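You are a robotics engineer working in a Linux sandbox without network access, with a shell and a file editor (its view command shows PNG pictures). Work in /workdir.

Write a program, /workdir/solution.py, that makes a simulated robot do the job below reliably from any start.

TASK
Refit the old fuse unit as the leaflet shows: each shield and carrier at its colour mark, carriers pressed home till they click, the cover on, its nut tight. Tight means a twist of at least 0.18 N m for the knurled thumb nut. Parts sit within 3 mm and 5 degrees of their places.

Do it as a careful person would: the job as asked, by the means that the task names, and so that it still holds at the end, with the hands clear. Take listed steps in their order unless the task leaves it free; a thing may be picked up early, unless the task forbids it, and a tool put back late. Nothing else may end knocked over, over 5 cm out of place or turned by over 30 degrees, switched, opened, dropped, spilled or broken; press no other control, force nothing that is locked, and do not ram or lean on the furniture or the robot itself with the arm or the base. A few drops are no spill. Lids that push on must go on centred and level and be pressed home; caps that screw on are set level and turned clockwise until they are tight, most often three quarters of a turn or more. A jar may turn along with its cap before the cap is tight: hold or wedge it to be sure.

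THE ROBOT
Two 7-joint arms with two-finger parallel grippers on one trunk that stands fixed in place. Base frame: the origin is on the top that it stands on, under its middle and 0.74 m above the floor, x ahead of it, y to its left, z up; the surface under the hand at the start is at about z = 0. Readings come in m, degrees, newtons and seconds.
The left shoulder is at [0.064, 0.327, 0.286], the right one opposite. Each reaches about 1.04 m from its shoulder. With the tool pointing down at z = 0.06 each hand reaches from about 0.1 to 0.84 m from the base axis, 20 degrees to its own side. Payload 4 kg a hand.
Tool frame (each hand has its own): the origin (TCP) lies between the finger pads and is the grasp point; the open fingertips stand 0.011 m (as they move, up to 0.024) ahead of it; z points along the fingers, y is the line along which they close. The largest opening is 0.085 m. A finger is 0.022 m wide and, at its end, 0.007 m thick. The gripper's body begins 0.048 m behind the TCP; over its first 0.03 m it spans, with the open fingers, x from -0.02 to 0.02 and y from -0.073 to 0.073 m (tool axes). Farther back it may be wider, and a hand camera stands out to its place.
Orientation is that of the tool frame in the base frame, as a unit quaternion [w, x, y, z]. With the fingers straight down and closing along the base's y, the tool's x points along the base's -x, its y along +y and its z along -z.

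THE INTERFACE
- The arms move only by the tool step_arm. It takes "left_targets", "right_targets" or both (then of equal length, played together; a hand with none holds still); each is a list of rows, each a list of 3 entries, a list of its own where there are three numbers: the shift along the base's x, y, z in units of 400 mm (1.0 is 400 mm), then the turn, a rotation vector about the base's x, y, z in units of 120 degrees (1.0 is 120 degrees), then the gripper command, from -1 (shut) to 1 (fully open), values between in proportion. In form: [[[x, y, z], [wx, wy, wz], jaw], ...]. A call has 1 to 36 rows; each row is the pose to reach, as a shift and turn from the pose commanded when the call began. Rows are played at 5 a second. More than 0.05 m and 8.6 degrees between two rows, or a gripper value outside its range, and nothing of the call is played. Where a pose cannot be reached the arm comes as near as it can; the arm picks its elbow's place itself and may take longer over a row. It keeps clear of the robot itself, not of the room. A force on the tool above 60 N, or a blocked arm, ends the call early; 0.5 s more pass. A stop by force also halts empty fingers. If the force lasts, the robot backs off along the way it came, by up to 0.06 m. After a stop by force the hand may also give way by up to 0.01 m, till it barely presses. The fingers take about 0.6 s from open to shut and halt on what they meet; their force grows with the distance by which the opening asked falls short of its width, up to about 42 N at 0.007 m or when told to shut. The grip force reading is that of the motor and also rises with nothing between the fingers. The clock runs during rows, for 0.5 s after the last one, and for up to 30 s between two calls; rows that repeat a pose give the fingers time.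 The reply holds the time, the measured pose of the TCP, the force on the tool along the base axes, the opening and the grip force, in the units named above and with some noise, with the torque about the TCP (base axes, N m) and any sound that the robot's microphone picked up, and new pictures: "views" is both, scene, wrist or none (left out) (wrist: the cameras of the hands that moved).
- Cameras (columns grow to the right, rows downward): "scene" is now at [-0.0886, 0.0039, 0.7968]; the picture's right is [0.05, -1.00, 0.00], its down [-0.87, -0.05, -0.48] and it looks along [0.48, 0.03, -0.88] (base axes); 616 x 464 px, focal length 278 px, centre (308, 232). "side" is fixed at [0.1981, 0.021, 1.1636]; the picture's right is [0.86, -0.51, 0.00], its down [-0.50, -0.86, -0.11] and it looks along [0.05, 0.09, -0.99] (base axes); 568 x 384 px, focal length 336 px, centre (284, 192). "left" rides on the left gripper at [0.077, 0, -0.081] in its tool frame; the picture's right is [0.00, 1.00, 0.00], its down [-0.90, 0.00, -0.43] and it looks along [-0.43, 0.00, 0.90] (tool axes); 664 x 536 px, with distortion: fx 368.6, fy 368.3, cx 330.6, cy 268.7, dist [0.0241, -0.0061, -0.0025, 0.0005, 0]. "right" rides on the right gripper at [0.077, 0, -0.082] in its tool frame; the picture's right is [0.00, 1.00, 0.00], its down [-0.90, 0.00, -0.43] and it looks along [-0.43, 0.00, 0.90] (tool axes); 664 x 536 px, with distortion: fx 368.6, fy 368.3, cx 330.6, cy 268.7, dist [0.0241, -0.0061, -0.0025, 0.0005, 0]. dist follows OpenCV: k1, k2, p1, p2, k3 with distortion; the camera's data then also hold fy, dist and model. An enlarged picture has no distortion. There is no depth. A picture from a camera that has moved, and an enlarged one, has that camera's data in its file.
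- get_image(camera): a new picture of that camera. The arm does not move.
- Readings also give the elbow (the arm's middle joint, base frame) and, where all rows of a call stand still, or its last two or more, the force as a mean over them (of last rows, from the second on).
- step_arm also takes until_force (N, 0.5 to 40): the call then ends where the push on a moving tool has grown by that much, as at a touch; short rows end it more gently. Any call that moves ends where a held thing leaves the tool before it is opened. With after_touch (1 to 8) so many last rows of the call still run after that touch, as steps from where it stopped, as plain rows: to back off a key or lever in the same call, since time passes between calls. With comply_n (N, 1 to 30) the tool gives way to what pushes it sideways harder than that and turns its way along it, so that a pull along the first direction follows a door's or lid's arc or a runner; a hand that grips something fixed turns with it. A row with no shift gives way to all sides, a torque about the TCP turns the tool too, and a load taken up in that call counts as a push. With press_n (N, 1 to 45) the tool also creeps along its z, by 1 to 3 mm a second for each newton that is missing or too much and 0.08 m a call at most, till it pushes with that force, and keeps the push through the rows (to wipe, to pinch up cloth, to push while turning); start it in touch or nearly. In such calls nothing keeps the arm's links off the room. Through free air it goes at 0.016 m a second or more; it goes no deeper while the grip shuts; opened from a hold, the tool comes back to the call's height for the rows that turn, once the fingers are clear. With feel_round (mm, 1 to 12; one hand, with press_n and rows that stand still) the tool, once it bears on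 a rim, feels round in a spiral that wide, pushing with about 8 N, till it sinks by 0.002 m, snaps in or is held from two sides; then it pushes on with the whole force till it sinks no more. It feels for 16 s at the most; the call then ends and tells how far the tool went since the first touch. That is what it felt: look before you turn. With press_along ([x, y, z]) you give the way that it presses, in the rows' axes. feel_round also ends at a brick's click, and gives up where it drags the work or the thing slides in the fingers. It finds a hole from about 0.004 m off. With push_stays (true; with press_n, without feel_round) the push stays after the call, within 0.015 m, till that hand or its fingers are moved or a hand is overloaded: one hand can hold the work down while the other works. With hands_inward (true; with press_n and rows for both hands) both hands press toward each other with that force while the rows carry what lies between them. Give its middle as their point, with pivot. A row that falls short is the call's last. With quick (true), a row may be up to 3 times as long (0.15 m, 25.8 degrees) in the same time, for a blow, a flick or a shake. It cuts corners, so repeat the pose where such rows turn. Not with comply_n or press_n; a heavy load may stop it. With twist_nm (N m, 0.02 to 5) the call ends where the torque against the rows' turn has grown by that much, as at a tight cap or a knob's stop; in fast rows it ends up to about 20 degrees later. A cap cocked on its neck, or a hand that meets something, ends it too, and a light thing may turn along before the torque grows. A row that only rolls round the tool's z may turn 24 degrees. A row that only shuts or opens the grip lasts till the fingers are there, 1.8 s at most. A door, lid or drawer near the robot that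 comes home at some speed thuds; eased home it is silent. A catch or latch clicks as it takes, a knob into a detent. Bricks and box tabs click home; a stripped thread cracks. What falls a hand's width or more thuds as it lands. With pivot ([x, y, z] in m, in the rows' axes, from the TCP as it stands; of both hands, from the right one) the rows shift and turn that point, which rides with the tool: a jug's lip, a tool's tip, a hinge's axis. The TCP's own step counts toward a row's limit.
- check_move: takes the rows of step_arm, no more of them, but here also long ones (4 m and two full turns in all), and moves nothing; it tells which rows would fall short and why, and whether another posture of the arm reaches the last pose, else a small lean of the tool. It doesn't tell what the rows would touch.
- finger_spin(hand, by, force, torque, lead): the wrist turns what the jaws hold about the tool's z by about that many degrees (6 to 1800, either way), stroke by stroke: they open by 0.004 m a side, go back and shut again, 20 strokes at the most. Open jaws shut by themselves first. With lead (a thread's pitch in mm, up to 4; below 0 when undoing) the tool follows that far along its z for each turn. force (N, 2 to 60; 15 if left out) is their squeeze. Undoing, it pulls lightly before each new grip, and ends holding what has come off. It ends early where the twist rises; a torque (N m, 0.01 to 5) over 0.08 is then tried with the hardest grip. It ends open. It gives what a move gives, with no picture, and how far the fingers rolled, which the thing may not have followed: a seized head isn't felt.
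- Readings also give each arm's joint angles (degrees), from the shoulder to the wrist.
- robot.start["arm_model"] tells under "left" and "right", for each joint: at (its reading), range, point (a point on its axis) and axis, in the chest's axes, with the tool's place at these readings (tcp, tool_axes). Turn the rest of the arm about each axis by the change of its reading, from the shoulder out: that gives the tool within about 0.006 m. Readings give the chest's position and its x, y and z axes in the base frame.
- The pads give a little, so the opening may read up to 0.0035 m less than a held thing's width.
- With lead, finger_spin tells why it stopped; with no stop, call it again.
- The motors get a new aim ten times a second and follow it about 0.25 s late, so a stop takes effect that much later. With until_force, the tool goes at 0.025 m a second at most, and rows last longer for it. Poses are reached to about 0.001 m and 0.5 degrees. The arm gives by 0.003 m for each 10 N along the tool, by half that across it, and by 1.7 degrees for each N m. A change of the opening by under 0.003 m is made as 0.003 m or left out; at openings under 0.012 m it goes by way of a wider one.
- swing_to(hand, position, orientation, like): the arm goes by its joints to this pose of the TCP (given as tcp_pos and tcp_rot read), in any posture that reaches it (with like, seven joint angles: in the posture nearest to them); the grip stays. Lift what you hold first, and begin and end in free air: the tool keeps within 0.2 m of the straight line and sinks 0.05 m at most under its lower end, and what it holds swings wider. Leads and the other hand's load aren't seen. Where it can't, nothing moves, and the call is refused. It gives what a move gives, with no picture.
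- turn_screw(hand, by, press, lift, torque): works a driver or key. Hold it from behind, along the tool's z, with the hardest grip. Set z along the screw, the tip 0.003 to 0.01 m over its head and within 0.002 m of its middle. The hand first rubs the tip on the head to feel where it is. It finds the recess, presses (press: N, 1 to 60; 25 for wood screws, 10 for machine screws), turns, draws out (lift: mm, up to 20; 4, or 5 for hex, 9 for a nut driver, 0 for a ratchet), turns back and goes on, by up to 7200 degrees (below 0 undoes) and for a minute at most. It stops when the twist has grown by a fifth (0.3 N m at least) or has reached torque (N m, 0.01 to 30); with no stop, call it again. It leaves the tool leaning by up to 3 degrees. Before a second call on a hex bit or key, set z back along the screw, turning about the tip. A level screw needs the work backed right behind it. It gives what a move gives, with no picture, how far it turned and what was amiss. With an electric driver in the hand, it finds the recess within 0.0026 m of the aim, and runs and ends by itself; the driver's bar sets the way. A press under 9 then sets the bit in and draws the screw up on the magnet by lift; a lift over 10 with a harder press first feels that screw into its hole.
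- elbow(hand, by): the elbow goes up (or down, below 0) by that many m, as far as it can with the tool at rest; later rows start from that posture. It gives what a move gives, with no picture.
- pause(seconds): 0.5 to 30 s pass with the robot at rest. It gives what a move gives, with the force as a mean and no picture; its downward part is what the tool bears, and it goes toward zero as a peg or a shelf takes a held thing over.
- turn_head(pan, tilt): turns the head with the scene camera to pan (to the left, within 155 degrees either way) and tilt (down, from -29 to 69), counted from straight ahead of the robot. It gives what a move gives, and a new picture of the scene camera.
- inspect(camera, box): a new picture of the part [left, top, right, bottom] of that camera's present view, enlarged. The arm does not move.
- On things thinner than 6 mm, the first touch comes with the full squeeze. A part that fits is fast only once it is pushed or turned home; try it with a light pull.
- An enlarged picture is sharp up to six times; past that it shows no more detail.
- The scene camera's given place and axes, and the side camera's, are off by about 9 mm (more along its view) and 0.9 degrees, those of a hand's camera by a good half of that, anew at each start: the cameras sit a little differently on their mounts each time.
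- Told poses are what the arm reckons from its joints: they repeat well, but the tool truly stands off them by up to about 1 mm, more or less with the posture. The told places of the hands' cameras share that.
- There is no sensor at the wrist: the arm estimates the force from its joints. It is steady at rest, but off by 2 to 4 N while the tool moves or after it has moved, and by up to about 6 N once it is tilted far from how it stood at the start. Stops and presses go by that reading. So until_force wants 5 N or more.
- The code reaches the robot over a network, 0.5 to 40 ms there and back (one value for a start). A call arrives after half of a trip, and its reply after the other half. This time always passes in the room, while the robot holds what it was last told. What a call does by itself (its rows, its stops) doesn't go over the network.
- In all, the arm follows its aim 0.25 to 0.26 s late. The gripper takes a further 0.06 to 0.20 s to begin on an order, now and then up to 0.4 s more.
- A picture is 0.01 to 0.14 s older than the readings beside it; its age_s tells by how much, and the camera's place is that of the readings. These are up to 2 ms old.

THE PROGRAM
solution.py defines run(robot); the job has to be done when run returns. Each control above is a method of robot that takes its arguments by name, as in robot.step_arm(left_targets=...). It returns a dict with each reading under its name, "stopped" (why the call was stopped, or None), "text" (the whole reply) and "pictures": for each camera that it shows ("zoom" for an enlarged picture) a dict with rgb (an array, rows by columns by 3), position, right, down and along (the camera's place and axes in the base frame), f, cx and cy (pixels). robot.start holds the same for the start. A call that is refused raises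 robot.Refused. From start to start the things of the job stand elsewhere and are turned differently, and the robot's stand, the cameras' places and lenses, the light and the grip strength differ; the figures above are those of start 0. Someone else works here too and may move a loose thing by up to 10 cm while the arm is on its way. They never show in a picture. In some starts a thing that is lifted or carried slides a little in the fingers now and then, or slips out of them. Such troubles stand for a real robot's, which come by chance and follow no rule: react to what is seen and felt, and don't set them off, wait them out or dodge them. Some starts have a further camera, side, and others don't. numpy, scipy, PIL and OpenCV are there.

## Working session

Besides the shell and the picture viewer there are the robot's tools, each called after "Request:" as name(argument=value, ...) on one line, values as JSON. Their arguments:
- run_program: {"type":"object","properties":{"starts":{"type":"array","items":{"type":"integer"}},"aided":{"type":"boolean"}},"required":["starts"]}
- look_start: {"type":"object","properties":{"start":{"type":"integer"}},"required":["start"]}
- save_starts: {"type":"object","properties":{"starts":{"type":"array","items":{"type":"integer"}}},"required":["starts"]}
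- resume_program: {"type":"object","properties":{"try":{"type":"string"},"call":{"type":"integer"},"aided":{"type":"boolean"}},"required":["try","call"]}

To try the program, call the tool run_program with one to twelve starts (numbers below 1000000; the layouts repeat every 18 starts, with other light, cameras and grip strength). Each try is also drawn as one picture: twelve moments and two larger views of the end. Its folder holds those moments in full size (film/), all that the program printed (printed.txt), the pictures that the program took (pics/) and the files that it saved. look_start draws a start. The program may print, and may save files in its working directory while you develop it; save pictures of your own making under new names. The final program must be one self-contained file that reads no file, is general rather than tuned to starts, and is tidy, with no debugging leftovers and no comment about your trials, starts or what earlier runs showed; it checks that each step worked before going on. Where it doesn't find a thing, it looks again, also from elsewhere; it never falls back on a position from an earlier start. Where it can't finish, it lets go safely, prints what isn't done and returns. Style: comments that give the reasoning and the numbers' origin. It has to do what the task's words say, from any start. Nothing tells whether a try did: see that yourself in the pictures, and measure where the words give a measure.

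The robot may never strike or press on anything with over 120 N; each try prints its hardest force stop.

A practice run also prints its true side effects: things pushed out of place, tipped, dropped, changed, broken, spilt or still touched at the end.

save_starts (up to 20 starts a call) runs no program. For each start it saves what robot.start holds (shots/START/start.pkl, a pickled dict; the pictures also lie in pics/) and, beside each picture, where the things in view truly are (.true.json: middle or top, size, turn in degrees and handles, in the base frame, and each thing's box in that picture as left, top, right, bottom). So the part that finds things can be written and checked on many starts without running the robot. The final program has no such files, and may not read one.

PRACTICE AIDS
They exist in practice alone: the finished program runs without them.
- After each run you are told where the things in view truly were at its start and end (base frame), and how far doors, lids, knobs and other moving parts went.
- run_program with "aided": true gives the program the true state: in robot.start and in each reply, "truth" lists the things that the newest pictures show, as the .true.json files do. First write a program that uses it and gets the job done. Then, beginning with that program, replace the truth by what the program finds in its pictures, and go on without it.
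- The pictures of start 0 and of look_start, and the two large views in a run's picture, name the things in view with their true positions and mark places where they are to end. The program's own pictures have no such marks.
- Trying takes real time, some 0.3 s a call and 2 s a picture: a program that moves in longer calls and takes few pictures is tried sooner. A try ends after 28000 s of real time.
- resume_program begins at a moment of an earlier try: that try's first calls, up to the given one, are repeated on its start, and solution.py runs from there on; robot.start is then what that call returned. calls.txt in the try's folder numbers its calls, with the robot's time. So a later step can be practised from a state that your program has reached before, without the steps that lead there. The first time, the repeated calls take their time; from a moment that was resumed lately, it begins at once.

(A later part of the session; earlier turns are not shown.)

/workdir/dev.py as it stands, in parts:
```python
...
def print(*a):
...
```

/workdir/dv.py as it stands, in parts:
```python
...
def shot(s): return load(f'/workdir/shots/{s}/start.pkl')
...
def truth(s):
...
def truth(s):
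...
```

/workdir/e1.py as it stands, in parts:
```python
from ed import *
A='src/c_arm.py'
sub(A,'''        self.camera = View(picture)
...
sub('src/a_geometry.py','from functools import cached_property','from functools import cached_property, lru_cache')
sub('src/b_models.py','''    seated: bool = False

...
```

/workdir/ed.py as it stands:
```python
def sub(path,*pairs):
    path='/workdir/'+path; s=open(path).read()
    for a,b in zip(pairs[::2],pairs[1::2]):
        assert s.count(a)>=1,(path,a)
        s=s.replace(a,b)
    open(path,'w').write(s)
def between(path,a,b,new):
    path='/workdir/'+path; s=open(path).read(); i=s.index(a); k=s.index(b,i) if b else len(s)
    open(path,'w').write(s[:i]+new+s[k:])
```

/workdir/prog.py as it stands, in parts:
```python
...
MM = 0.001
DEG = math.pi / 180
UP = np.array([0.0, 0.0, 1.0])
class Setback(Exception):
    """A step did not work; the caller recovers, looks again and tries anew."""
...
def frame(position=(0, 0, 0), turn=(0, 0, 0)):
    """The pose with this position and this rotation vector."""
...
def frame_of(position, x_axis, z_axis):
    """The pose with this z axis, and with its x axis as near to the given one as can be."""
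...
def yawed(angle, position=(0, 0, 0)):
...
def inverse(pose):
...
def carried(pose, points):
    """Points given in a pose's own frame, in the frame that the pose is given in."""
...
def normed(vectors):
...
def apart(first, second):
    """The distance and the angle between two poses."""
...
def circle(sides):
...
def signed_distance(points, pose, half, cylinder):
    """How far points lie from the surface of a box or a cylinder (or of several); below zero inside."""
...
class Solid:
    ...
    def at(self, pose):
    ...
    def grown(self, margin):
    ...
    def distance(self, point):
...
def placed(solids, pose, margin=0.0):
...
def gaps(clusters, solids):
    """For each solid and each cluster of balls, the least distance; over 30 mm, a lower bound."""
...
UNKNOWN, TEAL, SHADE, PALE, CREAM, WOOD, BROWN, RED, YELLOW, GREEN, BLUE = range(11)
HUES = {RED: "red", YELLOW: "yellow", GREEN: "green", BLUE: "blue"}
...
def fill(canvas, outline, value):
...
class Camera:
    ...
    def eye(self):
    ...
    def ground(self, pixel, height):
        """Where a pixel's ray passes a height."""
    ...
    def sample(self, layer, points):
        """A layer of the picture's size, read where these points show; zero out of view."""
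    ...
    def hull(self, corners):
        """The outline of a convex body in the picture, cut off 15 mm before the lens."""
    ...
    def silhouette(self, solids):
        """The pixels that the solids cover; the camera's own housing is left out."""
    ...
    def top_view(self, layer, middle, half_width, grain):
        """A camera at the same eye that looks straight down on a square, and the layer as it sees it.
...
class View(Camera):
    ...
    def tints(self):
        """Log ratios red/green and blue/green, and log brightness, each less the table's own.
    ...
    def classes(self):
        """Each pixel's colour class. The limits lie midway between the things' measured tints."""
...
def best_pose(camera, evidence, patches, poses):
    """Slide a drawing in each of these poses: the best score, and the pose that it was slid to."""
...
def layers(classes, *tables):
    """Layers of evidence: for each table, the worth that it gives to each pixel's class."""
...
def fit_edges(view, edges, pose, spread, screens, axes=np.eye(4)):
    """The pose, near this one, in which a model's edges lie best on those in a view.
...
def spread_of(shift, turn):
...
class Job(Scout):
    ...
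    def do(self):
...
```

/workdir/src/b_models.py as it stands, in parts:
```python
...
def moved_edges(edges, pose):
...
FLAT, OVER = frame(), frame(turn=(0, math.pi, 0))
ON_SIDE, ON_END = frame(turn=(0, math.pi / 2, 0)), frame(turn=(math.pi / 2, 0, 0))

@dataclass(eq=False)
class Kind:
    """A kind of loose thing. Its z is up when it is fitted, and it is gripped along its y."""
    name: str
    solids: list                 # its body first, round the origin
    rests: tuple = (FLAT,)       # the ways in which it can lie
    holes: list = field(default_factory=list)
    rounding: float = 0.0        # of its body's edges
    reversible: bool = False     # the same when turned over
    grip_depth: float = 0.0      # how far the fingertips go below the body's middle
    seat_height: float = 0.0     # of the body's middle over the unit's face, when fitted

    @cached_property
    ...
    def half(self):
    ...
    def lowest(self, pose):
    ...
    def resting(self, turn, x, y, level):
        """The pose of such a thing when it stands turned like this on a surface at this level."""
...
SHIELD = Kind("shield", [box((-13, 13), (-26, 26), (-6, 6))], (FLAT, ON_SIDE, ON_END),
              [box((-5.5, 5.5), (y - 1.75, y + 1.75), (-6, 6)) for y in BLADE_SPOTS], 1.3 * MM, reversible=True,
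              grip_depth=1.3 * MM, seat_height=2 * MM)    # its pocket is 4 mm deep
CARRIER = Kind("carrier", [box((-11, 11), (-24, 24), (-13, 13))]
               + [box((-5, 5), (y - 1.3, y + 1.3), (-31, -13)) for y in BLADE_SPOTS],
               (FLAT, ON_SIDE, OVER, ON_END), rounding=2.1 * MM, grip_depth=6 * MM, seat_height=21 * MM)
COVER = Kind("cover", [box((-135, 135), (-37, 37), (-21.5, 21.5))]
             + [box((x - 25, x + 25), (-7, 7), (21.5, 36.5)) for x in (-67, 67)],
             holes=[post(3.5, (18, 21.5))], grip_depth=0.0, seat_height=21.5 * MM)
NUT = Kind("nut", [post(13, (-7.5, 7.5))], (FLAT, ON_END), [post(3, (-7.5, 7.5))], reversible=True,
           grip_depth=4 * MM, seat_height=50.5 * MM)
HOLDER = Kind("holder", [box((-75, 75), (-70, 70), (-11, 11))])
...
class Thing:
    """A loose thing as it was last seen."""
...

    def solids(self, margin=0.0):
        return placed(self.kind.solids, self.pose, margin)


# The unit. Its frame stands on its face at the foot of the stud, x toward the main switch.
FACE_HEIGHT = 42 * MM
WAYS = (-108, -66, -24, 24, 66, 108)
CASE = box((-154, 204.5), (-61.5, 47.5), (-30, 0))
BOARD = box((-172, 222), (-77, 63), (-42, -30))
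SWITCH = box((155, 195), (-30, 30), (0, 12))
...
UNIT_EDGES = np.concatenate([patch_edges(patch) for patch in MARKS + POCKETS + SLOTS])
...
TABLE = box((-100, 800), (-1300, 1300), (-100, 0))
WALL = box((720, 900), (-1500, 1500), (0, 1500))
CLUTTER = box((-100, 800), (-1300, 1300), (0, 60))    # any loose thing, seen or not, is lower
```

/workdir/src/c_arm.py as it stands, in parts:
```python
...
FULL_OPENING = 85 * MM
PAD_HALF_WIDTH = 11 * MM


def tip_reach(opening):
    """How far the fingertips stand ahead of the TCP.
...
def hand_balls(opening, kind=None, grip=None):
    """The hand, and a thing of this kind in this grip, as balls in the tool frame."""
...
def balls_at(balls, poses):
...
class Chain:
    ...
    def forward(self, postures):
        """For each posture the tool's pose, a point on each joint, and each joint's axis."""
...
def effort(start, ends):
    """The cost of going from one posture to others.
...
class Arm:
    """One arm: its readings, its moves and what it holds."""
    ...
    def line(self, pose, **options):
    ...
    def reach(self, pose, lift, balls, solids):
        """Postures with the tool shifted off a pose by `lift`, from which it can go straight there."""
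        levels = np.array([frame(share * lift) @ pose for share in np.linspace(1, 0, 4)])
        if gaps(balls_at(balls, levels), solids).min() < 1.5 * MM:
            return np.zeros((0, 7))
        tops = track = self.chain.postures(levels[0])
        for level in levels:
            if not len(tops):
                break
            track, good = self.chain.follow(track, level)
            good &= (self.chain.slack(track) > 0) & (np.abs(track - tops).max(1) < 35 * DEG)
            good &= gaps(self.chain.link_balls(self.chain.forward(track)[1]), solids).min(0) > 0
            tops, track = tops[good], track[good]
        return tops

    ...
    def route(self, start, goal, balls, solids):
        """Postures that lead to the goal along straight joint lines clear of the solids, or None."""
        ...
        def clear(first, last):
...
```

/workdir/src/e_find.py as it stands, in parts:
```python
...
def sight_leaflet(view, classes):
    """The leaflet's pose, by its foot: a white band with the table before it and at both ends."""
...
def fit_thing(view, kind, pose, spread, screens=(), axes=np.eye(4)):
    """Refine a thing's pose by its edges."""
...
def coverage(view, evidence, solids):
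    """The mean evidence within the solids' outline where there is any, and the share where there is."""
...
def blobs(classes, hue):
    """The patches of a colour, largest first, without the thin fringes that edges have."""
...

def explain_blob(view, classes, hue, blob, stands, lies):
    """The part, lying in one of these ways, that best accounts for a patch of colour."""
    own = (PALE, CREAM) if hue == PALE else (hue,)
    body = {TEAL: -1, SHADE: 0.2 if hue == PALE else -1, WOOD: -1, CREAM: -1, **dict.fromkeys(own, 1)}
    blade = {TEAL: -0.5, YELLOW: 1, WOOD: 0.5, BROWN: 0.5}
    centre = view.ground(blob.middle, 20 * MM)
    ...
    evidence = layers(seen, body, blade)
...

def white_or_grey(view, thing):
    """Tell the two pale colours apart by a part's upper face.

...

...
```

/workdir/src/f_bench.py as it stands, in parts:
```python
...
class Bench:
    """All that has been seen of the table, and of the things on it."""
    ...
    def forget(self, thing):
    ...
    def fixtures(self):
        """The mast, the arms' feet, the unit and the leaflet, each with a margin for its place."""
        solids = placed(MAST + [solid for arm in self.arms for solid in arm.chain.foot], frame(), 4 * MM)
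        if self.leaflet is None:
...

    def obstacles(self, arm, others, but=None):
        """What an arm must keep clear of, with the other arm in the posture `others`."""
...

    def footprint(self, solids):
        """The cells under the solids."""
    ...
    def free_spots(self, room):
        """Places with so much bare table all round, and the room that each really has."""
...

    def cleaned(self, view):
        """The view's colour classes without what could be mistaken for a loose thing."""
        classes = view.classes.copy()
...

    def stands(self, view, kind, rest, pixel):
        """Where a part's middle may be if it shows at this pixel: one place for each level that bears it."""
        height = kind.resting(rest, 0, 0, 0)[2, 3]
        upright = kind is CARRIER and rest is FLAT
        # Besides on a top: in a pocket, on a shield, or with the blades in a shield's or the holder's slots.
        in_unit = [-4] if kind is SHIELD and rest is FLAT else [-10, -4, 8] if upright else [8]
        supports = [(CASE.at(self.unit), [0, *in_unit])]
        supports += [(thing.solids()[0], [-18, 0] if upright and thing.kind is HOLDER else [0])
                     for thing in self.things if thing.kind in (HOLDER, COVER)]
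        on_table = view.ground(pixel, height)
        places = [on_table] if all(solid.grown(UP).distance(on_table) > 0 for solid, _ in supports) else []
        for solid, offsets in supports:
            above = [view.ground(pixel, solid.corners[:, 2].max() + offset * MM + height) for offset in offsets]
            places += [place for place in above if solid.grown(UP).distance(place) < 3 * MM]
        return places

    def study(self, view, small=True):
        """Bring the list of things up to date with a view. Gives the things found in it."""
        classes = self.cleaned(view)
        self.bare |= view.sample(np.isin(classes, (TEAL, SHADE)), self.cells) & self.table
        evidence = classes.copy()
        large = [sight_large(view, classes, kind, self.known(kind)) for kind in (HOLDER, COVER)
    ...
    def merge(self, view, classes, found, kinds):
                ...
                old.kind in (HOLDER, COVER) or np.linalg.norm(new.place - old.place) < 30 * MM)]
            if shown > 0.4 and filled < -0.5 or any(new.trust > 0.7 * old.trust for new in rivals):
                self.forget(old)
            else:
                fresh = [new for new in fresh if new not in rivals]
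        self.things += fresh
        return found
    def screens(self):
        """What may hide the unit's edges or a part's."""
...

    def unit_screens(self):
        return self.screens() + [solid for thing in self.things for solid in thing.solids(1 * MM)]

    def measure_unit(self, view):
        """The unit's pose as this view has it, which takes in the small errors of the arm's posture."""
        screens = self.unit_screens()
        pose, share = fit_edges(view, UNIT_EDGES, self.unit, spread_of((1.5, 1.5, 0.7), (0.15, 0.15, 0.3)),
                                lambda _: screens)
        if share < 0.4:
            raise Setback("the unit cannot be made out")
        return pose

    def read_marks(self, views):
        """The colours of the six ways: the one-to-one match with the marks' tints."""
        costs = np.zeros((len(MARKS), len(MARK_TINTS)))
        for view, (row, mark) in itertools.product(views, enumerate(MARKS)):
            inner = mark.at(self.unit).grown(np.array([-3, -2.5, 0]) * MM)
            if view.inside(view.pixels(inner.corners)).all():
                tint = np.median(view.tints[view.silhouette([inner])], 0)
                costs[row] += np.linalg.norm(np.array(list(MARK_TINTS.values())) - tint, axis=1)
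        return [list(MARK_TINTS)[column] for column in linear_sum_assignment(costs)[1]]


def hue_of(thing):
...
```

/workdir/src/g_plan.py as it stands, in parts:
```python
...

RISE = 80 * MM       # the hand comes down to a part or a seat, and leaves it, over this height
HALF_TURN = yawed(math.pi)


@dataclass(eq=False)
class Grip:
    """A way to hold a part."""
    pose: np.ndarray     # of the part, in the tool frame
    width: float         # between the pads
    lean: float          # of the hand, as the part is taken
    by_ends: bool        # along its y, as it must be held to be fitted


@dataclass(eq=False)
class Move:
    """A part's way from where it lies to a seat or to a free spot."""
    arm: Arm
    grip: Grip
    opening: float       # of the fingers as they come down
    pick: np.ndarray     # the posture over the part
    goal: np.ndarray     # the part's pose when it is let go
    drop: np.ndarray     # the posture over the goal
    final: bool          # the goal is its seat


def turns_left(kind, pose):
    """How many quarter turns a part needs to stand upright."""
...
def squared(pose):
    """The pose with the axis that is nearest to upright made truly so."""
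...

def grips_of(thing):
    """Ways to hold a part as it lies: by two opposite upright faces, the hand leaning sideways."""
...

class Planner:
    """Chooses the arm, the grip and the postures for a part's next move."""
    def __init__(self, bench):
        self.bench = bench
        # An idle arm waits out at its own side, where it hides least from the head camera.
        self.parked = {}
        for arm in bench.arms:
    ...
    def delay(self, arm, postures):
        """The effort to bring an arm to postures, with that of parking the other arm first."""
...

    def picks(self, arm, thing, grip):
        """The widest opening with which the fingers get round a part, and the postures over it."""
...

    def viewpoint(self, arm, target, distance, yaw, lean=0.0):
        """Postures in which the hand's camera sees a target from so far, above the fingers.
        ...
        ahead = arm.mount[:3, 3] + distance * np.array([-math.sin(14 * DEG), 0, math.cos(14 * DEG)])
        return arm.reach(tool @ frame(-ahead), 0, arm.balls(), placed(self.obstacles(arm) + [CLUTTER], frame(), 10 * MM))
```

View /workdir/v/a.png

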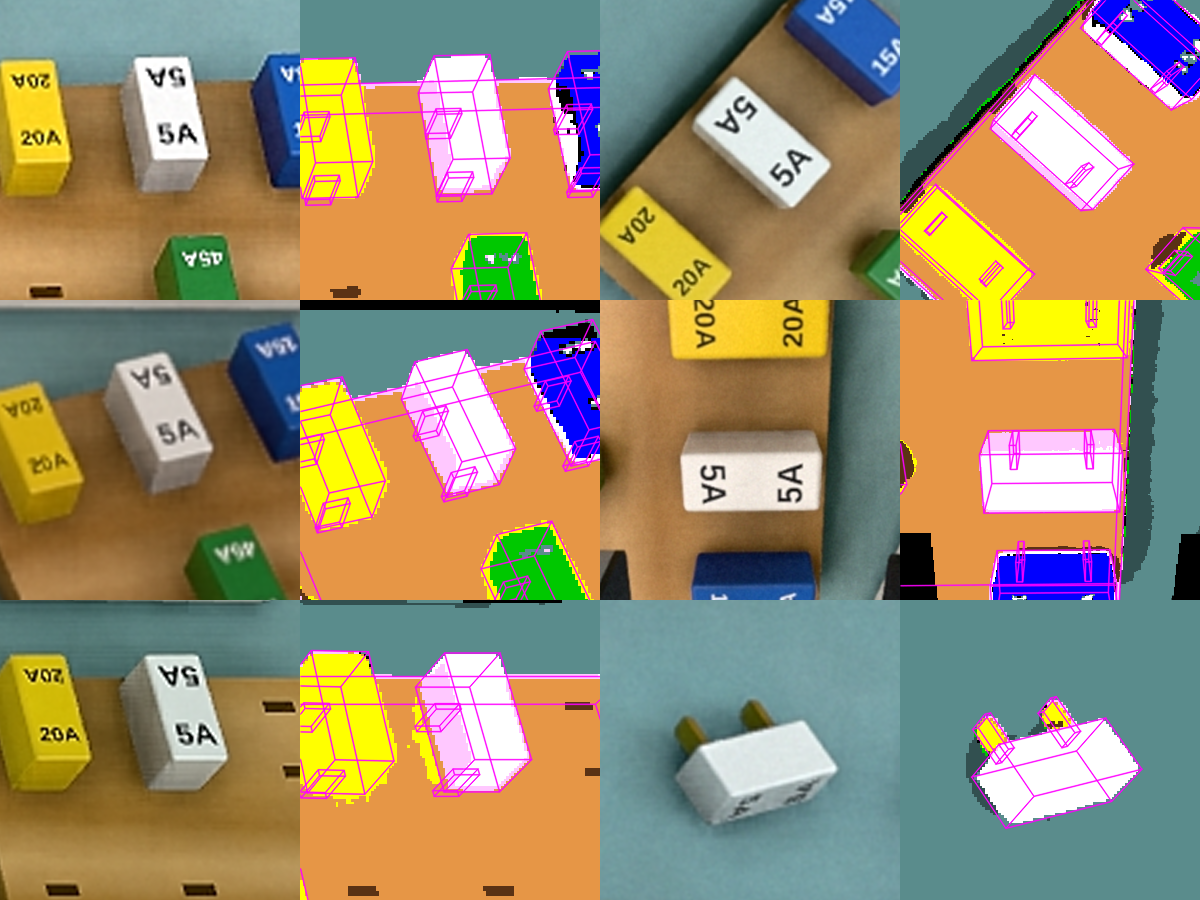

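```bash
cd /workdir && cat > e2.py <<'E'
from ed import *
F='src/e_find.py'
between(F,'def explain_blob(','def white_or_grey(','''def slotted(view, pose):
    """Whether a flat shield in this pose shows its two slots.

    By its outline a shield is easily taken for an upright carrier, whose top bears print instead.
    """
    x, y = np.meshgrid(np.arange(-9.0, 10), np.arange(-23.0, 24))
    face = np.dstack([x, y, np.full_like(x, 6 * np.sign(pose[2, 2]))]) * MM
    darkness = -view.sample(view.image.max(2), carried(pose, face)).astype(np.float32)
    slots = np.float32((np.abs(x) < 5.5) & (np.abs(np.abs(y) - 15) < 2))[2:-2, 2:-2]
    return cv2.matchTemplate(darkness, slots, cv2.TM_CCOEFF_NORMED).max() > 0.68


def explain_blob(view, classes, hue, blob, stands):
    """The part, and its way of lying, that best accounts for a patch of colour."""
    own = (PALE, CREAM) if hue == PALE else (hue,)
    body = {TEAL: -1, SHADE: 0.2 if hue == PALE else -1, WOOD: -1, CREAM: -1, **dict.fromkeys(own, 1)}
    blade = {TEAL: -0.5, YELLOW: 1, WOOD: 0.5, BROWN: 0.5}
    centre = view.ground(blob.middle, 20 * MM)
    camera, seen = view.top_view(classes, centre, blob.extent * view.grain(centre) / 2 + 45 * MM, 1.5 * MM)
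    evidence = layers(seen, body, blade)
    guesses = []
    for kind in (SHIELD, CARRIER, NUT) if hue == YELLOW else (SHIELD, CARRIER):
        # A ring round the body counts against more of the same colour. The drawing gains half
        # a pixel all round, so the body is drawn that much smaller.
        patches = [(kind.solids[0].grown(3 * MM), (-0.5, 0)), *((solid, (0, 1)) for solid in kind.solids[1:]),
                   (kind.solids[0].grown(-0.6 * MM), (1, 0))]
        for rest in kind.rests:
            lopsided = kind is CARRIER and (rest is ON_SIDE or rest is ON_END)
            yaws = [0] if kind is NUT and rest is FLAT else range(0, 360 if lopsided else 180, 12)
            for place, odds in stands(view, kind, rest, blob.middle):
                score, pose = best_pose(camera, evidence, patches, [yawed(yaw * DEG, place) @ rest for yaw in yaws])
                guesses.append((score * odds, kind, rest, pose))
    guesses = sorted((guess for guess in guesses if guess[0] > 0), key=lambda guess: -guess[0])[:4]
    found = []
    evidence = layers(classes, body)[..., 0]
    for score, kind, rest, pose in guesses:
        pose, share = fit_thing(view, kind, pose, spread_of((3, 3, 0.3), (0.3, 0.3, 8)))
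        filled, shown = coverage(view, evidence, [kind.solids[0].at(pose)])
        flat_shield = kind is SHIELD and rest is FLAT
        if filled > 0.5 and shown > 0.5 and (not flat_shield or slotted(view, pose)):
            whole = min(shown / 0.9, 1) * min(1.15 - 1.5 * blob.cut_off, 1)
            match = share * filled * whole * score / guesses[0][0]
            found.append((match + 0.3 * flat_shield, Thing(kind, HUES.get(hue, ""), pose, match, view.grain(centre))))
    return max(found, key=lambda entry: entry[0])[1] if found else None


''')
between(F,'def white_or_grey(',None,'''def whiteness(view, thing):
    """About 2 for a white part and -2 for a grey one, by its upper face.

    Against the table round it, white measures 0.2 to 0.5 in log brightness and grey -0.2 to 0.
    White is also the warmer: 0.27 in log red/blue, to grey's 0.19.
    """
    solid = thing.solids()[0]
    corners = solid.grown(-2 * MM).corners
    top = np.zeros(view.size[::-1], np.uint8)
    fill(top, view.hull(corners[np.argsort(corners[:, 2])[4:]]), 1)
    face, table = view.tints[top > 0], view.tints[view.silhouette([solid.grown(45 * MM)]) & view.table]
    if not len(face):
        return 0.0
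    red, blue, light = np.median(face[face[:, 2] >= np.median(face[:, 2])], 0)
    light -= np.percentile(table[:, 2], 70) if len(table) else 0
    return float((light - 0.1) / 0.2 + (red - blue - 0.23) / 0.04)


def sight_parts(view, classes, stands):
    """The shields, carriers and nut in a view. What is found is wiped out of `classes`."""
    things = []
    # Yellow comes last, when the brass blades of the other carriers have been wiped out.
    for hue in (RED, GREEN, BLUE, PALE, YELLOW):
        # Two parts of one class may run together in one patch, hence the second pass.
        for _ in range(2):
            count = len(things)
            for blob in blobs(classes, hue):
                grain = view.grain(view.ground(blob.middle, 20 * MM))
                if blob.area * grain ** 2 < 300 * MM * MM or blob.extent * grain > 0.17 or blob.cut_off > 0.45:
                    continue
                thing = explain_blob(view, classes, hue, blob, stands)
                if thing is not None and thing.match > 0.35:
                    if hue == PALE:
                        thing.add_shades((whiteness(view, thing),))
                    thing.colour = "" if thing.kind is NUT else thing.colour
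                    classes[view.silhouette(thing.solids(2.5 * MM))] = UNKNOWN
                    things.append(thing)
            if len(things) == count:
                break
    return things
''')
sub('src/b_models.py','''    def solids(self, margin=0.0):
        return placed(self.kind.solids, self.pose, margin)
''','''    def solids(self, margin=0.0):
        return placed(self.kind.solids, self.pose, margin)

    def add_shades(self, shades):
        """A shadow can make white look grey, so all views of a pale part have a say."""
        self.shades += shades
        if self.shades:
            self.colour = "white" if np.mean(self.shades) > 0 else "grey"
''')
B='src/f_bench.py'
sub(B,'for solid in arm.chain.foot], frame(), 4 * MM)','for solid in arm.chain.foot], frame(), 6 * MM)')
between(B,'    def stands(','    def study(','''    def stands(self, view, kind, rest, pixel):
        """Where a part's middle may be if it shows at this pixel, and the odds: one for each level that bears it."""
        height = kind.resting(rest, 0, 0, 0)[2, 3]
        upright = kind is CARRIER and rest is FLAT
        # Only after a fall would a part stand on a narrow face, or lie on top of something.
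        odds = 1 if rest is FLAT or (kind is CARRIER and rest is ON_SIDE) else 0.8
        # Besides on a top: in a pocket, on a shield, or with the blades in a shield's or the holder's slots.
        in_unit = [-4] if kind is SHIELD and rest is FLAT else [-10, -4, 8] if upright else [8]
        supports = [(CASE.at(self.unit), [0, *in_unit])]
        supports += [(thing.solids()[0], [-18, 0] if upright and thing.kind is HOLDER else [0])
                     for thing in self.things if thing.kind in (HOLDER, COVER)]
        on_table = view.ground(pixel, height)
        places = [(on_table, odds)] if all(solid.grown(UP).distance(on_table) > 0 for solid, _ in supports) else []
        for solid, offsets in supports:
            for offset in offsets:
                place = view.ground(pixel, solid.corners[:, 2].max() + offset * MM + height)
                if solid.grown(UP).distance(place) < 3 * MM:
                    places.append((place, odds * (1 if offset < 0 else 0.85)))
        return places

''')
sub(B,'''            if shown > 0.4 and filled < -0.5 or any(new.trust > 0.7 * old.trust for new in rivals):
                self.forget(old)
            else:
                fresh = [new for new in fresh if new not in rivals]
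''','''            if shown > 0.4 and filled < -0.5:
                self.forget(old)
            elif any(new.trust > 0.7 * old.trust for new in rivals):
                self.forget(old)
                for new in rivals:
                    new.add_shades(old.shades)
            else:
                for new in rivals:
                    fresh.remove(new)
                    old.add_shades(new.shades)
''')
between(B,'    def unit_screens(','    def read_marks(','''    def measure_unit(self, view):
        """The unit's pose as this view has it, which takes in the small errors of the arm's posture.

        The parts that are in their seats count with it, in place of the edges that they cover.
        """
        seated = [(thing.kind, inverse(self.unit) @ thing.pose) for thing in self.things if thing.seated]
        edges = UNIT_EDGES
        for kind, pose in seated:
            body = kind.solids[0].at(pose)
            covered = signed_distance(edges["point"], body.pose, body.half, np.asarray(False)) < 3 * MM
            edges = np.concatenate([edges[~covered], moved_edges(kind.edges, pose)])
        cores = [core for kind, pose in seated for core in placed(kind.cores, pose)]
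        loose = self.screens() + [solid for thing in self.things if not thing.seated for solid in thing.solids(1 * MM)]
        pose, share = fit_edges(view, edges, self.unit, spread_of((1, 1, 0.7), (0.15, 0.15, 0.2)),
                                lambda at: placed(cores, at) + loose)
        if share < 0.4:
            raise Setback("the unit cannot be made out")
        return pose

''')
sub(B,'''    def cleaned(self, view):
        """The view's colour classes without what could be mistaken for a loose thing."""''','''    def follow_leaflet(self, view):
        """Find the leaflet in the head camera's whole picture; where it doesn't show, it stays as it was."""
        last, self.leaflet = self.leaflet, None
        pose = sight_leaflet(view, self.cleaned(view))
        self.leaflet = last if pose is None else pose

    def cleaned(self, view):
        """The view's colour classes without what could be mistaken for a loose thing."""''')

G='src/g_plan.py'
between(G,'RISE = 80','@dataclass(eq=False)\nclass Move','''RISE = 80 * MM       # the hand comes down to a part or a seat, and leaves it, over this height
SPARES = (22 * MM, 14 * MM, 8 * MM)    # how much wider than a part the fingers open, the best first
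CLEAR = 1.5 * MM     # the least that a plan keeps from anything, on top of that thing's own margin
HALF_TURN = yawed(math.pi)


@dataclass(eq=False)
class Grip:
    """A way to hold a part."""
    pose: np.ndarray     # of the part, in the tool frame
    width: float         # between the pads
    lean: float          # of the hand, as the part is taken
    by_ends: bool        # along its y, as it must be held to be fitted


@dataclass(eq=False)
class Pick:
    """A way for an arm to get at a part."""
    arm: Arm
    grip: Grip
    opening: float       # of the fingers as they come down
    lift: np.ndarray     # from the grip's place to where the hand comes from and goes back to
    postures: np.ndarray  # that the arm may have there


''')
between(G,'@dataclass(eq=False)\nclass Move','def turns_left','''@dataclass(eq=False)
class Move:
    """A part's way from where it lies to a seat or to a free spot."""
    pick: Pick
    start: np.ndarray    # the posture over the part
    goal: np.ndarray     # the part's pose when it is let go
    end: np.ndarray      # the posture over the goal
    cost: float
    final: bool = False  # the goal is its seat


''')
between(G,'def grips_of(','class Planner','''def grips_of(thing, solids, leans):
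    """Ways to hold a part as it lies among solids: by two opposite upright faces, the hand leaning sideways."""
    kind = thing.kind
    vertical = np.argmax(np.abs(thing.pose[2, :3]))
    up = np.eye(3)[vertical] * np.sign(thing.pose[2, vertical])
    closings = [np.eye(3)[axis] for axis in range(3) if axis != vertical and kind.half[axis] < 38 * MM]
    if kind is NUT:
        # On its rim the nut is taken by its faces; lying flat, across any diameter.
        closings = [UP] if vertical != 2 else [np.append(way, 0) for way in circle(12)[:6]]
        up = up if vertical == 2 else thing.pose[2, :3]
    floor = (kind.corners @ up).min()
    for closing, lean, camera_side in itertools.product(closings, leans, (1, -1)):
        side, angle = np.cross(up, closing) * (1 if lean >= 0 else -1), abs(lean) * DEG
        width = 2 * (kind.half[0] if kind is NUT and vertical == 2 else np.abs(closing) @ kind.half)
        approach = side * math.sin(angle) - up * math.cos(angle)
        across = side * math.cos(angle) + up * math.sin(angle)
        # The pad's lowest corner stays 3.5 mm over the ground. As the hand leans, that corner
        # moves in under the part's middle, so that the pad keeps covering the face.
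        depth = min(-floor - 3.5 * MM, kind.grip_depth + 8 * MM * math.sin(2 * angle))
        # Where that is tight, as between a carrier's blades, a grip higher up or off the middle may do.
        corners = [-share * depth * up + (offset * MM - PAD_HALF_WIDTH * math.cos(2 * angle)) * side
                   for share in (1, 0.35) for offset in ((0,) if kind is NUT else (0, 5, -5))]
        tools = np.array([frame_of(corner + PAD_HALF_WIDTH * across - tip_reach(width) * approach,
                                   camera_side * across, approach) for corner in corners])
        fingers = balls_at(hand_balls(width + SPARES[-1]), thing.pose @ tools)
        for tool in tools[gaps(fingers, solids + thing.solids()).min(0) > CLEAR][:1]:
            yield Grip(inverse(tool), width, angle, kind is NUT or closing[1] == 1)


''')
between(G,'    def picks(','    def viewpoint(','''    def picks(self, thing, grip):
        """For each arm that can take a part in this grip, how; with the fingers as wide as there is room."""
        tool = thing.pose @ inverse(grip.pose)
        # Under an overhang, such as the mast's bracket, a part comes out slantwise from off the table.
        slant = -normed(tool[:3, 2] * [1, 1, 0]) * (grip.lean > 0 and thing.kind.lowest(thing.pose) < 2 * MM)
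        lifts = [RISE * UP] + [RISE * (UP + 0.7 * slant)] * bool(slant.any())
        for arm in self.bench.arms:
            if any(each is arm and np.less(apart(pose, tool), (8 * MM, 6 * DEG)).all() for each, pose in self.failed):
                continue
            solids = self.obstacles(arm, but=thing)
            for lift, spare in itertools.product(lifts, SPARES):
                opening = min(grip.width + spare, FULL_OPENING)
                postures = arm.reach(tool, lift, hand_balls(opening), solids + thing.solids())
                way_out = np.array([frame(share * lift) @ tool for share in (0.4, 0.7, 1)])
                if len(postures) and gaps(balls_at(hand_balls(grip.width, thing.kind, grip), way_out), solids).min() > CLEAR:
                    yield Pick(arm, grip, opening, lift, postures)
                    break

    def grips(self, thing, leans=range(-70, 71, 10)):
        return grips_of(thing, self.bench.surroundings(but=thing), leans)

    def move_to(self, thing, pick, goal, final=False):
        """The cheapest move that lowers a part so taken to a goal and lets it go there, or None."""
        arm, grip = pick.arm, pick.grip
        # The fingertips go right down to the unit's face, so the unit itself doesn't count there.
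        solids = [solid for solid in self.obstacles(arm, but=thing)
                  if not (final and solid.corners[:, 2].max() < FACE_HEIGHT + 10 * MM)]
        opened = hand_balls(min(grip.width + SPARES[-1], FULL_OPENING))
        ends = arm.reach(goal @ inverse(grip.pose), RISE * UP, opened, solids)
        if not len(ends):
            return None
        costs = self.delay(arm, pick.postures)[:, None] + effort(pick.postures[:, None], ends[None])
        start, end = np.unravel_index(np.argmin(costs), costs.shape)
        return Move(pick, pick.postures[start], goal, ends[end], costs.min() - 20 * (pick.opening - grip.width), final)

    def passable(self, thing, move):
        arm, grip = move.pick.arm, move.pick.grip
        balls = hand_balls(grip.width, thing.kind, grip)
        return arm.route(move.start, move.end, balls, self.obstacles(arm, but=thing) + [CLUTTER]) is not None

    def direct(self, thing, seat):
        """The cheapest move straight to the seat, or None."""
        if turns_left(thing.kind, thing.pose):
            return None
        # A part fits either way round, and a reversible one either way up.
        seat = seat @ OVER if thing.pose[2, 2] < 0 else seat
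        moves = [self.move_to(thing, pick, goal, True) for grip in self.grips(thing, (0,)) if grip.by_ends
                 for pick in self.picks(thing, grip) for goal in (seat, seat @ HALF_TURN)]
        return next((move for move in sorted(filter(None, moves), key=lambda move: move.cost)
                     if self.passable(thing, move)), None)

    def stances(self, pose, grip):
        """How a part held so can be stood down: as it is, or a quarter turn about the closing line.

        Gives the hand's lean there, and the part's rotation.
        """
        tool = squared(pose) @ inverse(grip.pose)
        for quarter in (0, -1, 1):
            turned = tool @ frame(turn=(0, quarter * math.pi / 2, 0))
            lean = math.acos(np.clip(-turned[2, 2], -1, 1))
            if lean < 71 * DEG:
                yield lean, turned @ grip.pose

    def leads_on(self, thing, pose, seat):
        """Whether a part, in this pose, could go straight to its seat, or else be turned toward upright."""
        present, thing.pose = thing.pose, pose
        left = turns_left(thing.kind, pose)
        try:
            if not left:
                return self.direct(thing, seat) is not None
            return any(turns_left(thing.kind, stance) < left and any(self.picks(thing, grip))
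                       for grip in self.grips(thing, (-50, -40, 40, 50)) for _, stance in self.stances(pose, grip))
        finally:
            thing.pose = present

    def set_aside(self, thing, pick, stance, seat, fussy=True):
        """A move that stands a part, so turned, on a free spot; if fussy, one from which it can go on."""
        arm = pick.arm
        spots, room = self.bench.free_spots(np.linalg.norm(thing.kind.half[:2]) + 25 * MM)

        def awkward(points, each):
            """How far places lie outside the ring, 0.28 to 0.62 m from its foot, that suits an arm."""
            span = np.linalg.norm((points - each.chain.shoulder)[..., :2], axis=-1)
            return np.maximum(np.abs(span - 0.45) - 0.17, 0)

        taker = min((arm, self.other(arm)), key=lambda each: max(awkward(seat[:3, 3], each), 0.05))
        # Best is a spot on the way, with room round it, that suits both arms and is well before the mast.
        costs = (np.linalg.norm(spots - thing.place, axis=1) + np.linalg.norm(spots - seat[:3, 3], axis=1) / 2
                 + 5 * np.maximum(0.11 - room, 0) + 4 * awkward(spots, arm) + 10 * awkward(spots, taker)
                 + 5 * np.maximum(0.16 - spots[:, 0], 0))
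        for _ in range(min(8, len(spots))):
            spot = spots[np.argmin(costs)]
            # If this spot won't do, nor will its neighbours.
            costs[np.linalg.norm(spots - spot, axis=1) < 0.07] += 10
            moves = [self.move_to(thing, pick, thing.kind.resting(yawed(yaw * DEG) @ stance, *spot[:2], 0))
                     for yaw in range(0, 360, 30)]
            for move in sorted(filter(None, moves), key=lambda move: move.cost)[:4]:
                if (not fussy or self.leads_on(thing, move.goal, seat)) and self.passable(thing, move):
                    return move
        return None

    def staging(self, thing, seat):
        """A move to a free spot that leaves the part as nearly upright as can be."""
        options = []
        for grip in self.grips(thing):
            # The less the hand leans the better, and with its camera up, where it sees the part well.
            camera_low = (thing.pose @ inverse(grip.pose))[2, 0] < -0.1
            options += [(turns_left(thing.kind, stance), max(grip.lean, lean) + 0.5 * (not grip.by_ends) + 0.3 * camera_low,
                         grip, stance) for lean, stance in self.stances(thing.pose, grip)]
        failures = [0, 0, 0]
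        for left, _, grip, stance in sorted(options, key=lambda option: option[:2]):
            if left <= turns_left(thing.kind, thing.pose) and failures[left] < 6:
                for pick in sorted(self.picks(thing, grip), key=lambda pick: self.delay(pick.arm, pick.postures).min()):
                    move = self.set_aside(thing, pick, stance, seat)
                    if move:
                        return move
                    failures[left] += 1
        return None

    def next_move(self, thing, seat):
        move = self.direct(thing, seat) or self.staging(thing, seat)
        if move is None:
            # Rather try again what has failed than give up.
            self.failed.clear()
            raise Setback(f"no way to take the {thing}")
        return move

''')
sub(G,'''        self.bench = bench
        # An idle''','''        self.bench = bench
        self.failed = []     # arms, and tool poses in which they came to grief
        # An idle''',
'''return arm.reach(tool @ frame(-ahead), 0, arm.balls(), placed(self.obstacles(arm) + [CLUTTER], frame(), 10 * MM))''',
'''solids = placed(self.obstacles(arm) + [CLUTTER], frame(), 10 * MM)
        return arm.reach(tool @ frame(-ahead), np.zeros(3), arm.balls(), solids)''')
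between(B,'    def obstacles(','    def footprint(','''    def surroundings(self, but=None):
        """All that stands still, but for one thing."""
        return [TABLE, WALL] + self.fixtures() + [solid for thing in self.things if thing is not but
                                                  for solid in thing.solids(0 if thing.seated else 1 * MM)]

    def obstacles(self, arm, others, but=None):
        """What an arm must keep clear of, with the other arm in the posture `others`."""
        other, = (each for each in self.arms if each is not arm)
        return self.surroundings(but) + placed(other.chain.solids(others, FULL_OPENING), frame(), 25 * MM)

''')
sub(G,'''CLEAR = 1.5 * MM     # the least that a plan keeps from anything, on top of that thing's own margin
''','')
sub('src/c_arm.py','''PAD_HALF_WIDTH = 11 * MM
''','''PAD_HALF_WIDTH = 11 * MM
CLEAR = 1.5 * MM     # the least that the hand keeps from anything, on top of that thing's own margin
''','.min() < 1.5 * MM:','.min() < CLEAR:')
E
python3 e2.py && cat > t3.py <<'E'
from dv import *
class R:
    Refused=KeyError
UY={0:.0755,1:.1755,2:-.1245,3:.0755,4:.1755,5:-.2245,6:-.0245,7:-.1245,8:.1755,9:.2755,10:-.1245,11:-.2245,12:-.1245,13:-.1245,14:.1755,15:-.2245,16:-.0245,17:.0755}
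def setup(s):
    r=R(); r.start=shot(s%18); arms=[Arm(r,h) for h in ('left','right')]; b=Bench(arms)
    b.unit=yawed(-90*DEG,(.2955,UY[s%18],.042)); T=truth(s%18 if s%18!=7 else 25)
    b.table=(b.cells[...,0]>-.08)&(b.cells[...,0]<.72)&(np.abs(b.cells[...,1]-UY[s%18])<.75); b.bare=b.table.copy()
    for t in T:
        n=t['name']; y=t['yaw']*DEG
        if 'leaf' in n: b.leaflet=yawed(y+90*DEG,(*t['centre'][:2],0))@frame((-.0965,0,0)); continue
        k={'fuse shield':SHIELD,'fuse carrier':CARRIER,'fuse cover':COVER,'carrier holder':HOLDER}.get(n,NUT)
        P=yawed(y,t['centre'])
        if k is CARRIER: P=(P@ON_SIDE if t['tilt']>45 else P)@frame((0,0,.009))
        if k is COVER: P[2,3]=.0215
        b.things.append(Thing(k,'',P,1))
    if s>=18:  # fuzz: shove every loose thing by up to 10 cm, turn it
        g=np.random.default_rng(s)
        for t in b.things:
            if t.kind is HOLDER or (t.kind is CARRIER and t.place[2]>.033): continue
            for _ in range(50):
                d=g.uniform(-.07,.07,2); P=frame(t.place+[*d,0])@yawed(g.uniform(-1,1)*(.4 if t.kind is COVER else 3.2))@frame(-t.place)@t.pose
                if t.kind is CARRIER and g.random()<.15: P=CARRIER.resting(yawed(g.uniform(0,6))@CARRIER.rests[g.integers(2,4)],*P[:2,3],0)
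                c=np.vstack([x.balls() for x in placed(t.kind.solids,P)])
                if c[:,0].min()>0 and gaps(c[None],b.surroundings(t)[1:]).min()>.012: t.pose=P; break
    return b,Planner(b)
if __name__=='__main__':
  for s in map(int,sys.argv[1:]):
    b,p=setup(s); out=[]; TT=0; T0=time.time()
    for a in b.arms: a.posture=p.parked[a]; a.pose=a.chain.forward(a.posture)[0][0]
    for k in (SHIELD,CARRIER,COVER,NUT):
      todo=[(i,t,0) for i,t in enumerate([t for t in b.things if t.kind is k])]
      while todo:
            i,t,again=todo.pop(0)
            seat=b.unit@frame((WAYS[i]*MM if k in (SHIELD,CARRIER) else 0,0,k.seat_height)); o=k.name[:2]+':'
            for n in range(5):
                t0=time.time()
                try: m=p.next_move(t,seat)
                except Setback as e:
                    o+=(' FAIL%s'%t.place[:2]) if again else 'wait'
                    if not again: todo.append((i,t,1))
                    break
                k_=m.pick; a=k_.arm; g=k_.grip
                ot=p.other(a); r0=ot.route(ot.posture,p.parked[ot],hand_balls(.06),b.obstacles(ot,a.posture)+[CLUTTER]); ot.posture=p.parked[ot]; ot.pose=ot.chain.forward(ot.posture)[0][0]
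                r1=a.route(a.posture,m.start,hand_balls(k_.opening),p.obstacles(a)+[CLUTTER]) or []; r2=a.route(m.start,m.end,hand_balls(g.width,k,g),p.obstacles(a,t)+[CLUTTER]) or []
                for q in r1+r2: TT+=np.abs(q-a.posture).max()/DEG/20+1; a.posture=q
                a.posture=m.end; a.pose=a.chain.forward(a.posture)[0][0]
                o+=a.side[0].upper()+('' if m.final else f'(l{g.lean/DEG:.0f}{"" if g.by_ends else "w"}{"/" if k_.lift[:2].any() else ""})')+('' if r0 and r1 and r2 else f'[NOROUTE{bool(r0)}{len(r1)}{len(r2)}]')+(f'<{(k_.opening-g.width)*1000:.0f}' if k_.opening-g.width<.02 and k is not COVER else '')+(f'{{{time.time()-t0:.0f}s}}' if time.time()-t0>4 else '')
                t.pose=m.goal
                if m.final: t.seated=True; break
            else: o+='LOOP'
            if len(o)>4: out.append(o[3:] if k in (SHIELD,CARRIER) else o)
      out.append('|')
    print(s,round(TT),f'{time.time()-T0:.0f}s',' '.join(out),flush=True)
E
cat > plan_all.sh <<'E'
a=${1:-0}; (timeout 560 python3 t3.py $(seq $a $((a+8))) > v/p1.txt 2>&1 & sleep 1; timeout 560 python3 t3.py $(seq $((a+9)) $((a+17))) > v/p2.txt 2>&1; wait); cat v/p1.txt v/p2.txt | cut -c1-330
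E
export OMP_NUM_THREADS=1 OPENBLAS_NUM_THREADS=1; bash plan_all.sh
```

```text
0 218 12s R(l40/)<8R L<8 L(l10)L | R(l10)R(l50)R R(l50)R | | nu:L(l10/)L |
1 232 16s R(l30w/)R L(l20)L L<8 | R(l30){5s}R L(l0)L(l50)L R(l60/)R R(l0w)R(l40)R | | nu:L(l20/)L |
2 174 7s | R(l40)R R(l0w)R(l50)R R(l50)R R(l20)<8R | | |
3 167 5s R(l30w/)R L(l30/)L | L(l50)L R(l50)R | | |
4 201 11s R(l10)R L(l30/)L | L(l40)L L(l20)L | | nu:R(l20)R |
5 200 29s R(l10w)R | R(l20)R R(l50){21s}R R(l30)R | | |
6 201 10s L(l20/)L R(l10)R L(l20){5s}L | R(l50)R R(l50)R | | |
7 195 10s R(l10)R | R(l20w)R(l50)R R(l40)R R(l50)R R(l50)R | | |
8 185 8s R(l10/)R L(l10)L L<14 | L(l50)L R(l30)R R(l50)R | | nu:L(l10/)L |
9 205 26s R(l30/)L L(l20)L | L(l10/)L(l60/){19s}L L(l50)L | | |
10 191 8s R(l20w/)R | L(l10)L L(l50)L R(l30)R R(l30)R | | |
11 181 7s | R(l50)R R(l0w)R(l40)R | | |
12 200 11s | R(l40)R R(l20)R R(l0)R(l50)R | | |
13 219 26s | R(l10)<8R R(l30w/){15s}R(l50)R R(l40)R(l50)R R(l50)R R<8 | | |
14 224 9s L(l30/)L L(l10)L L(l0w)L | L(l10)R(l50/)R L(l0)L(l40)L L(l50)L | | |
15 178 7s | R(l0)R(l50)R R(l50)R R(l50)R | | |
16 239 13s L(l10)L L(l40/)L L(l30/)L | L(l30)L R(l50)R R(l50)<14R L(l10)L R(l10)R R(l20)R | | |
17 187 7s R(l10/)R R(l10/)R | L(l40)L L(l50)L R(l50)R | | |
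```

```bash
cd /workdir && export OMP_NUM_THREADS=1 OPENBLAS_NUM_THREADS=1; bash plan_all.sh 18
```

```text
18 218 11s R(l30w/)R L(l10)L L(l40)L | L(l0)L(l50/)L L(l20w/)R(l50w)R | | nu:R(l20/)R |
19 248 18s R(l10w/)R L(l30)L L(l10)L | L(l0)L(l0)L(l0)L(l0)L(l0)LOOP L(l10)L(l50)L R(l50)R R(l0w)R(l40)R | co:L(l10/)L | nu:L(l10/)L |
20 167 10s L(l20w)L | R(l40)R R(l0)R(l0)R(l0)R(l0)R(l0)LOOP R(l50)R | | |
21 201 7s R(l30/)R L(l30)L | R(l30/)R(l50)R R(l20/)R(l50)R | | |
22 197 13s R(l30)<8R R(l20w)R R(l10/)R | R(l40)<8{5s}R R(l50)<8R | | |
23 206 9s L(l20)L L(l0w)L | R(l20)R R(l50)R R(l50)R R(l50w)R | | |
24 182 6s R(l40/)R | L(l0)L(l40)L R(l50)R | | |
25 197 10s L(l20)L | R(l50w)R R(l30)R R(l50)R R(l50)R | | |
26 212 165s R(l10/)R L(l20)L | L(l20)L(l50)L L(l50w)L L(l0w)R(l60w/)[NOROUTETrue04]{155s}R | | nu:R(l30/)R |
27 210 252s L(l40/)L L(l30)L | L(l40)L L(l10)L(l0){244s}L(l50)L | | |
28 244 10s R(l10)R | R(l20)R R(l50)R R(l40w)R(l50w)R R(l0)<14R(l50)R | | nu:R(l10)R |
29 184 7s R(l10/)R | R(l0)R(l50)R R(l30)R | | |
30 218 57s L(l30/)L L(l20)L | L(l20/)R(l50){45s}R R(l0)R(l0)R(l0)R(l0)R(l0)LOOP R(l20)<14R | | |
31 239 21s R(l20)R | R(l10)<8R R(l40)R R(l30/)R(l50)R R(l50){5s}R R<8 | | |
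32 198 10s L(l30)L L(l10)L | L(l0)L(l50)L L(l10)R(l50)R R(l50)R | | |
33 180 7s L<14 | R(l30)R R(l50)R R(l50)R | | |
34 252 19s R(l10/)R L(l20)L | L(l30)L R(l40)R L(l50)L L(l10)L R(l10)R R(l0)R(l0)R(l0)R(l0)R(l0)LOOP | co:L(l10/)L | |
35 178 7s R(l20/)R L(l10)L | L(l40)L L(l50)L R(l50)R | | |
```

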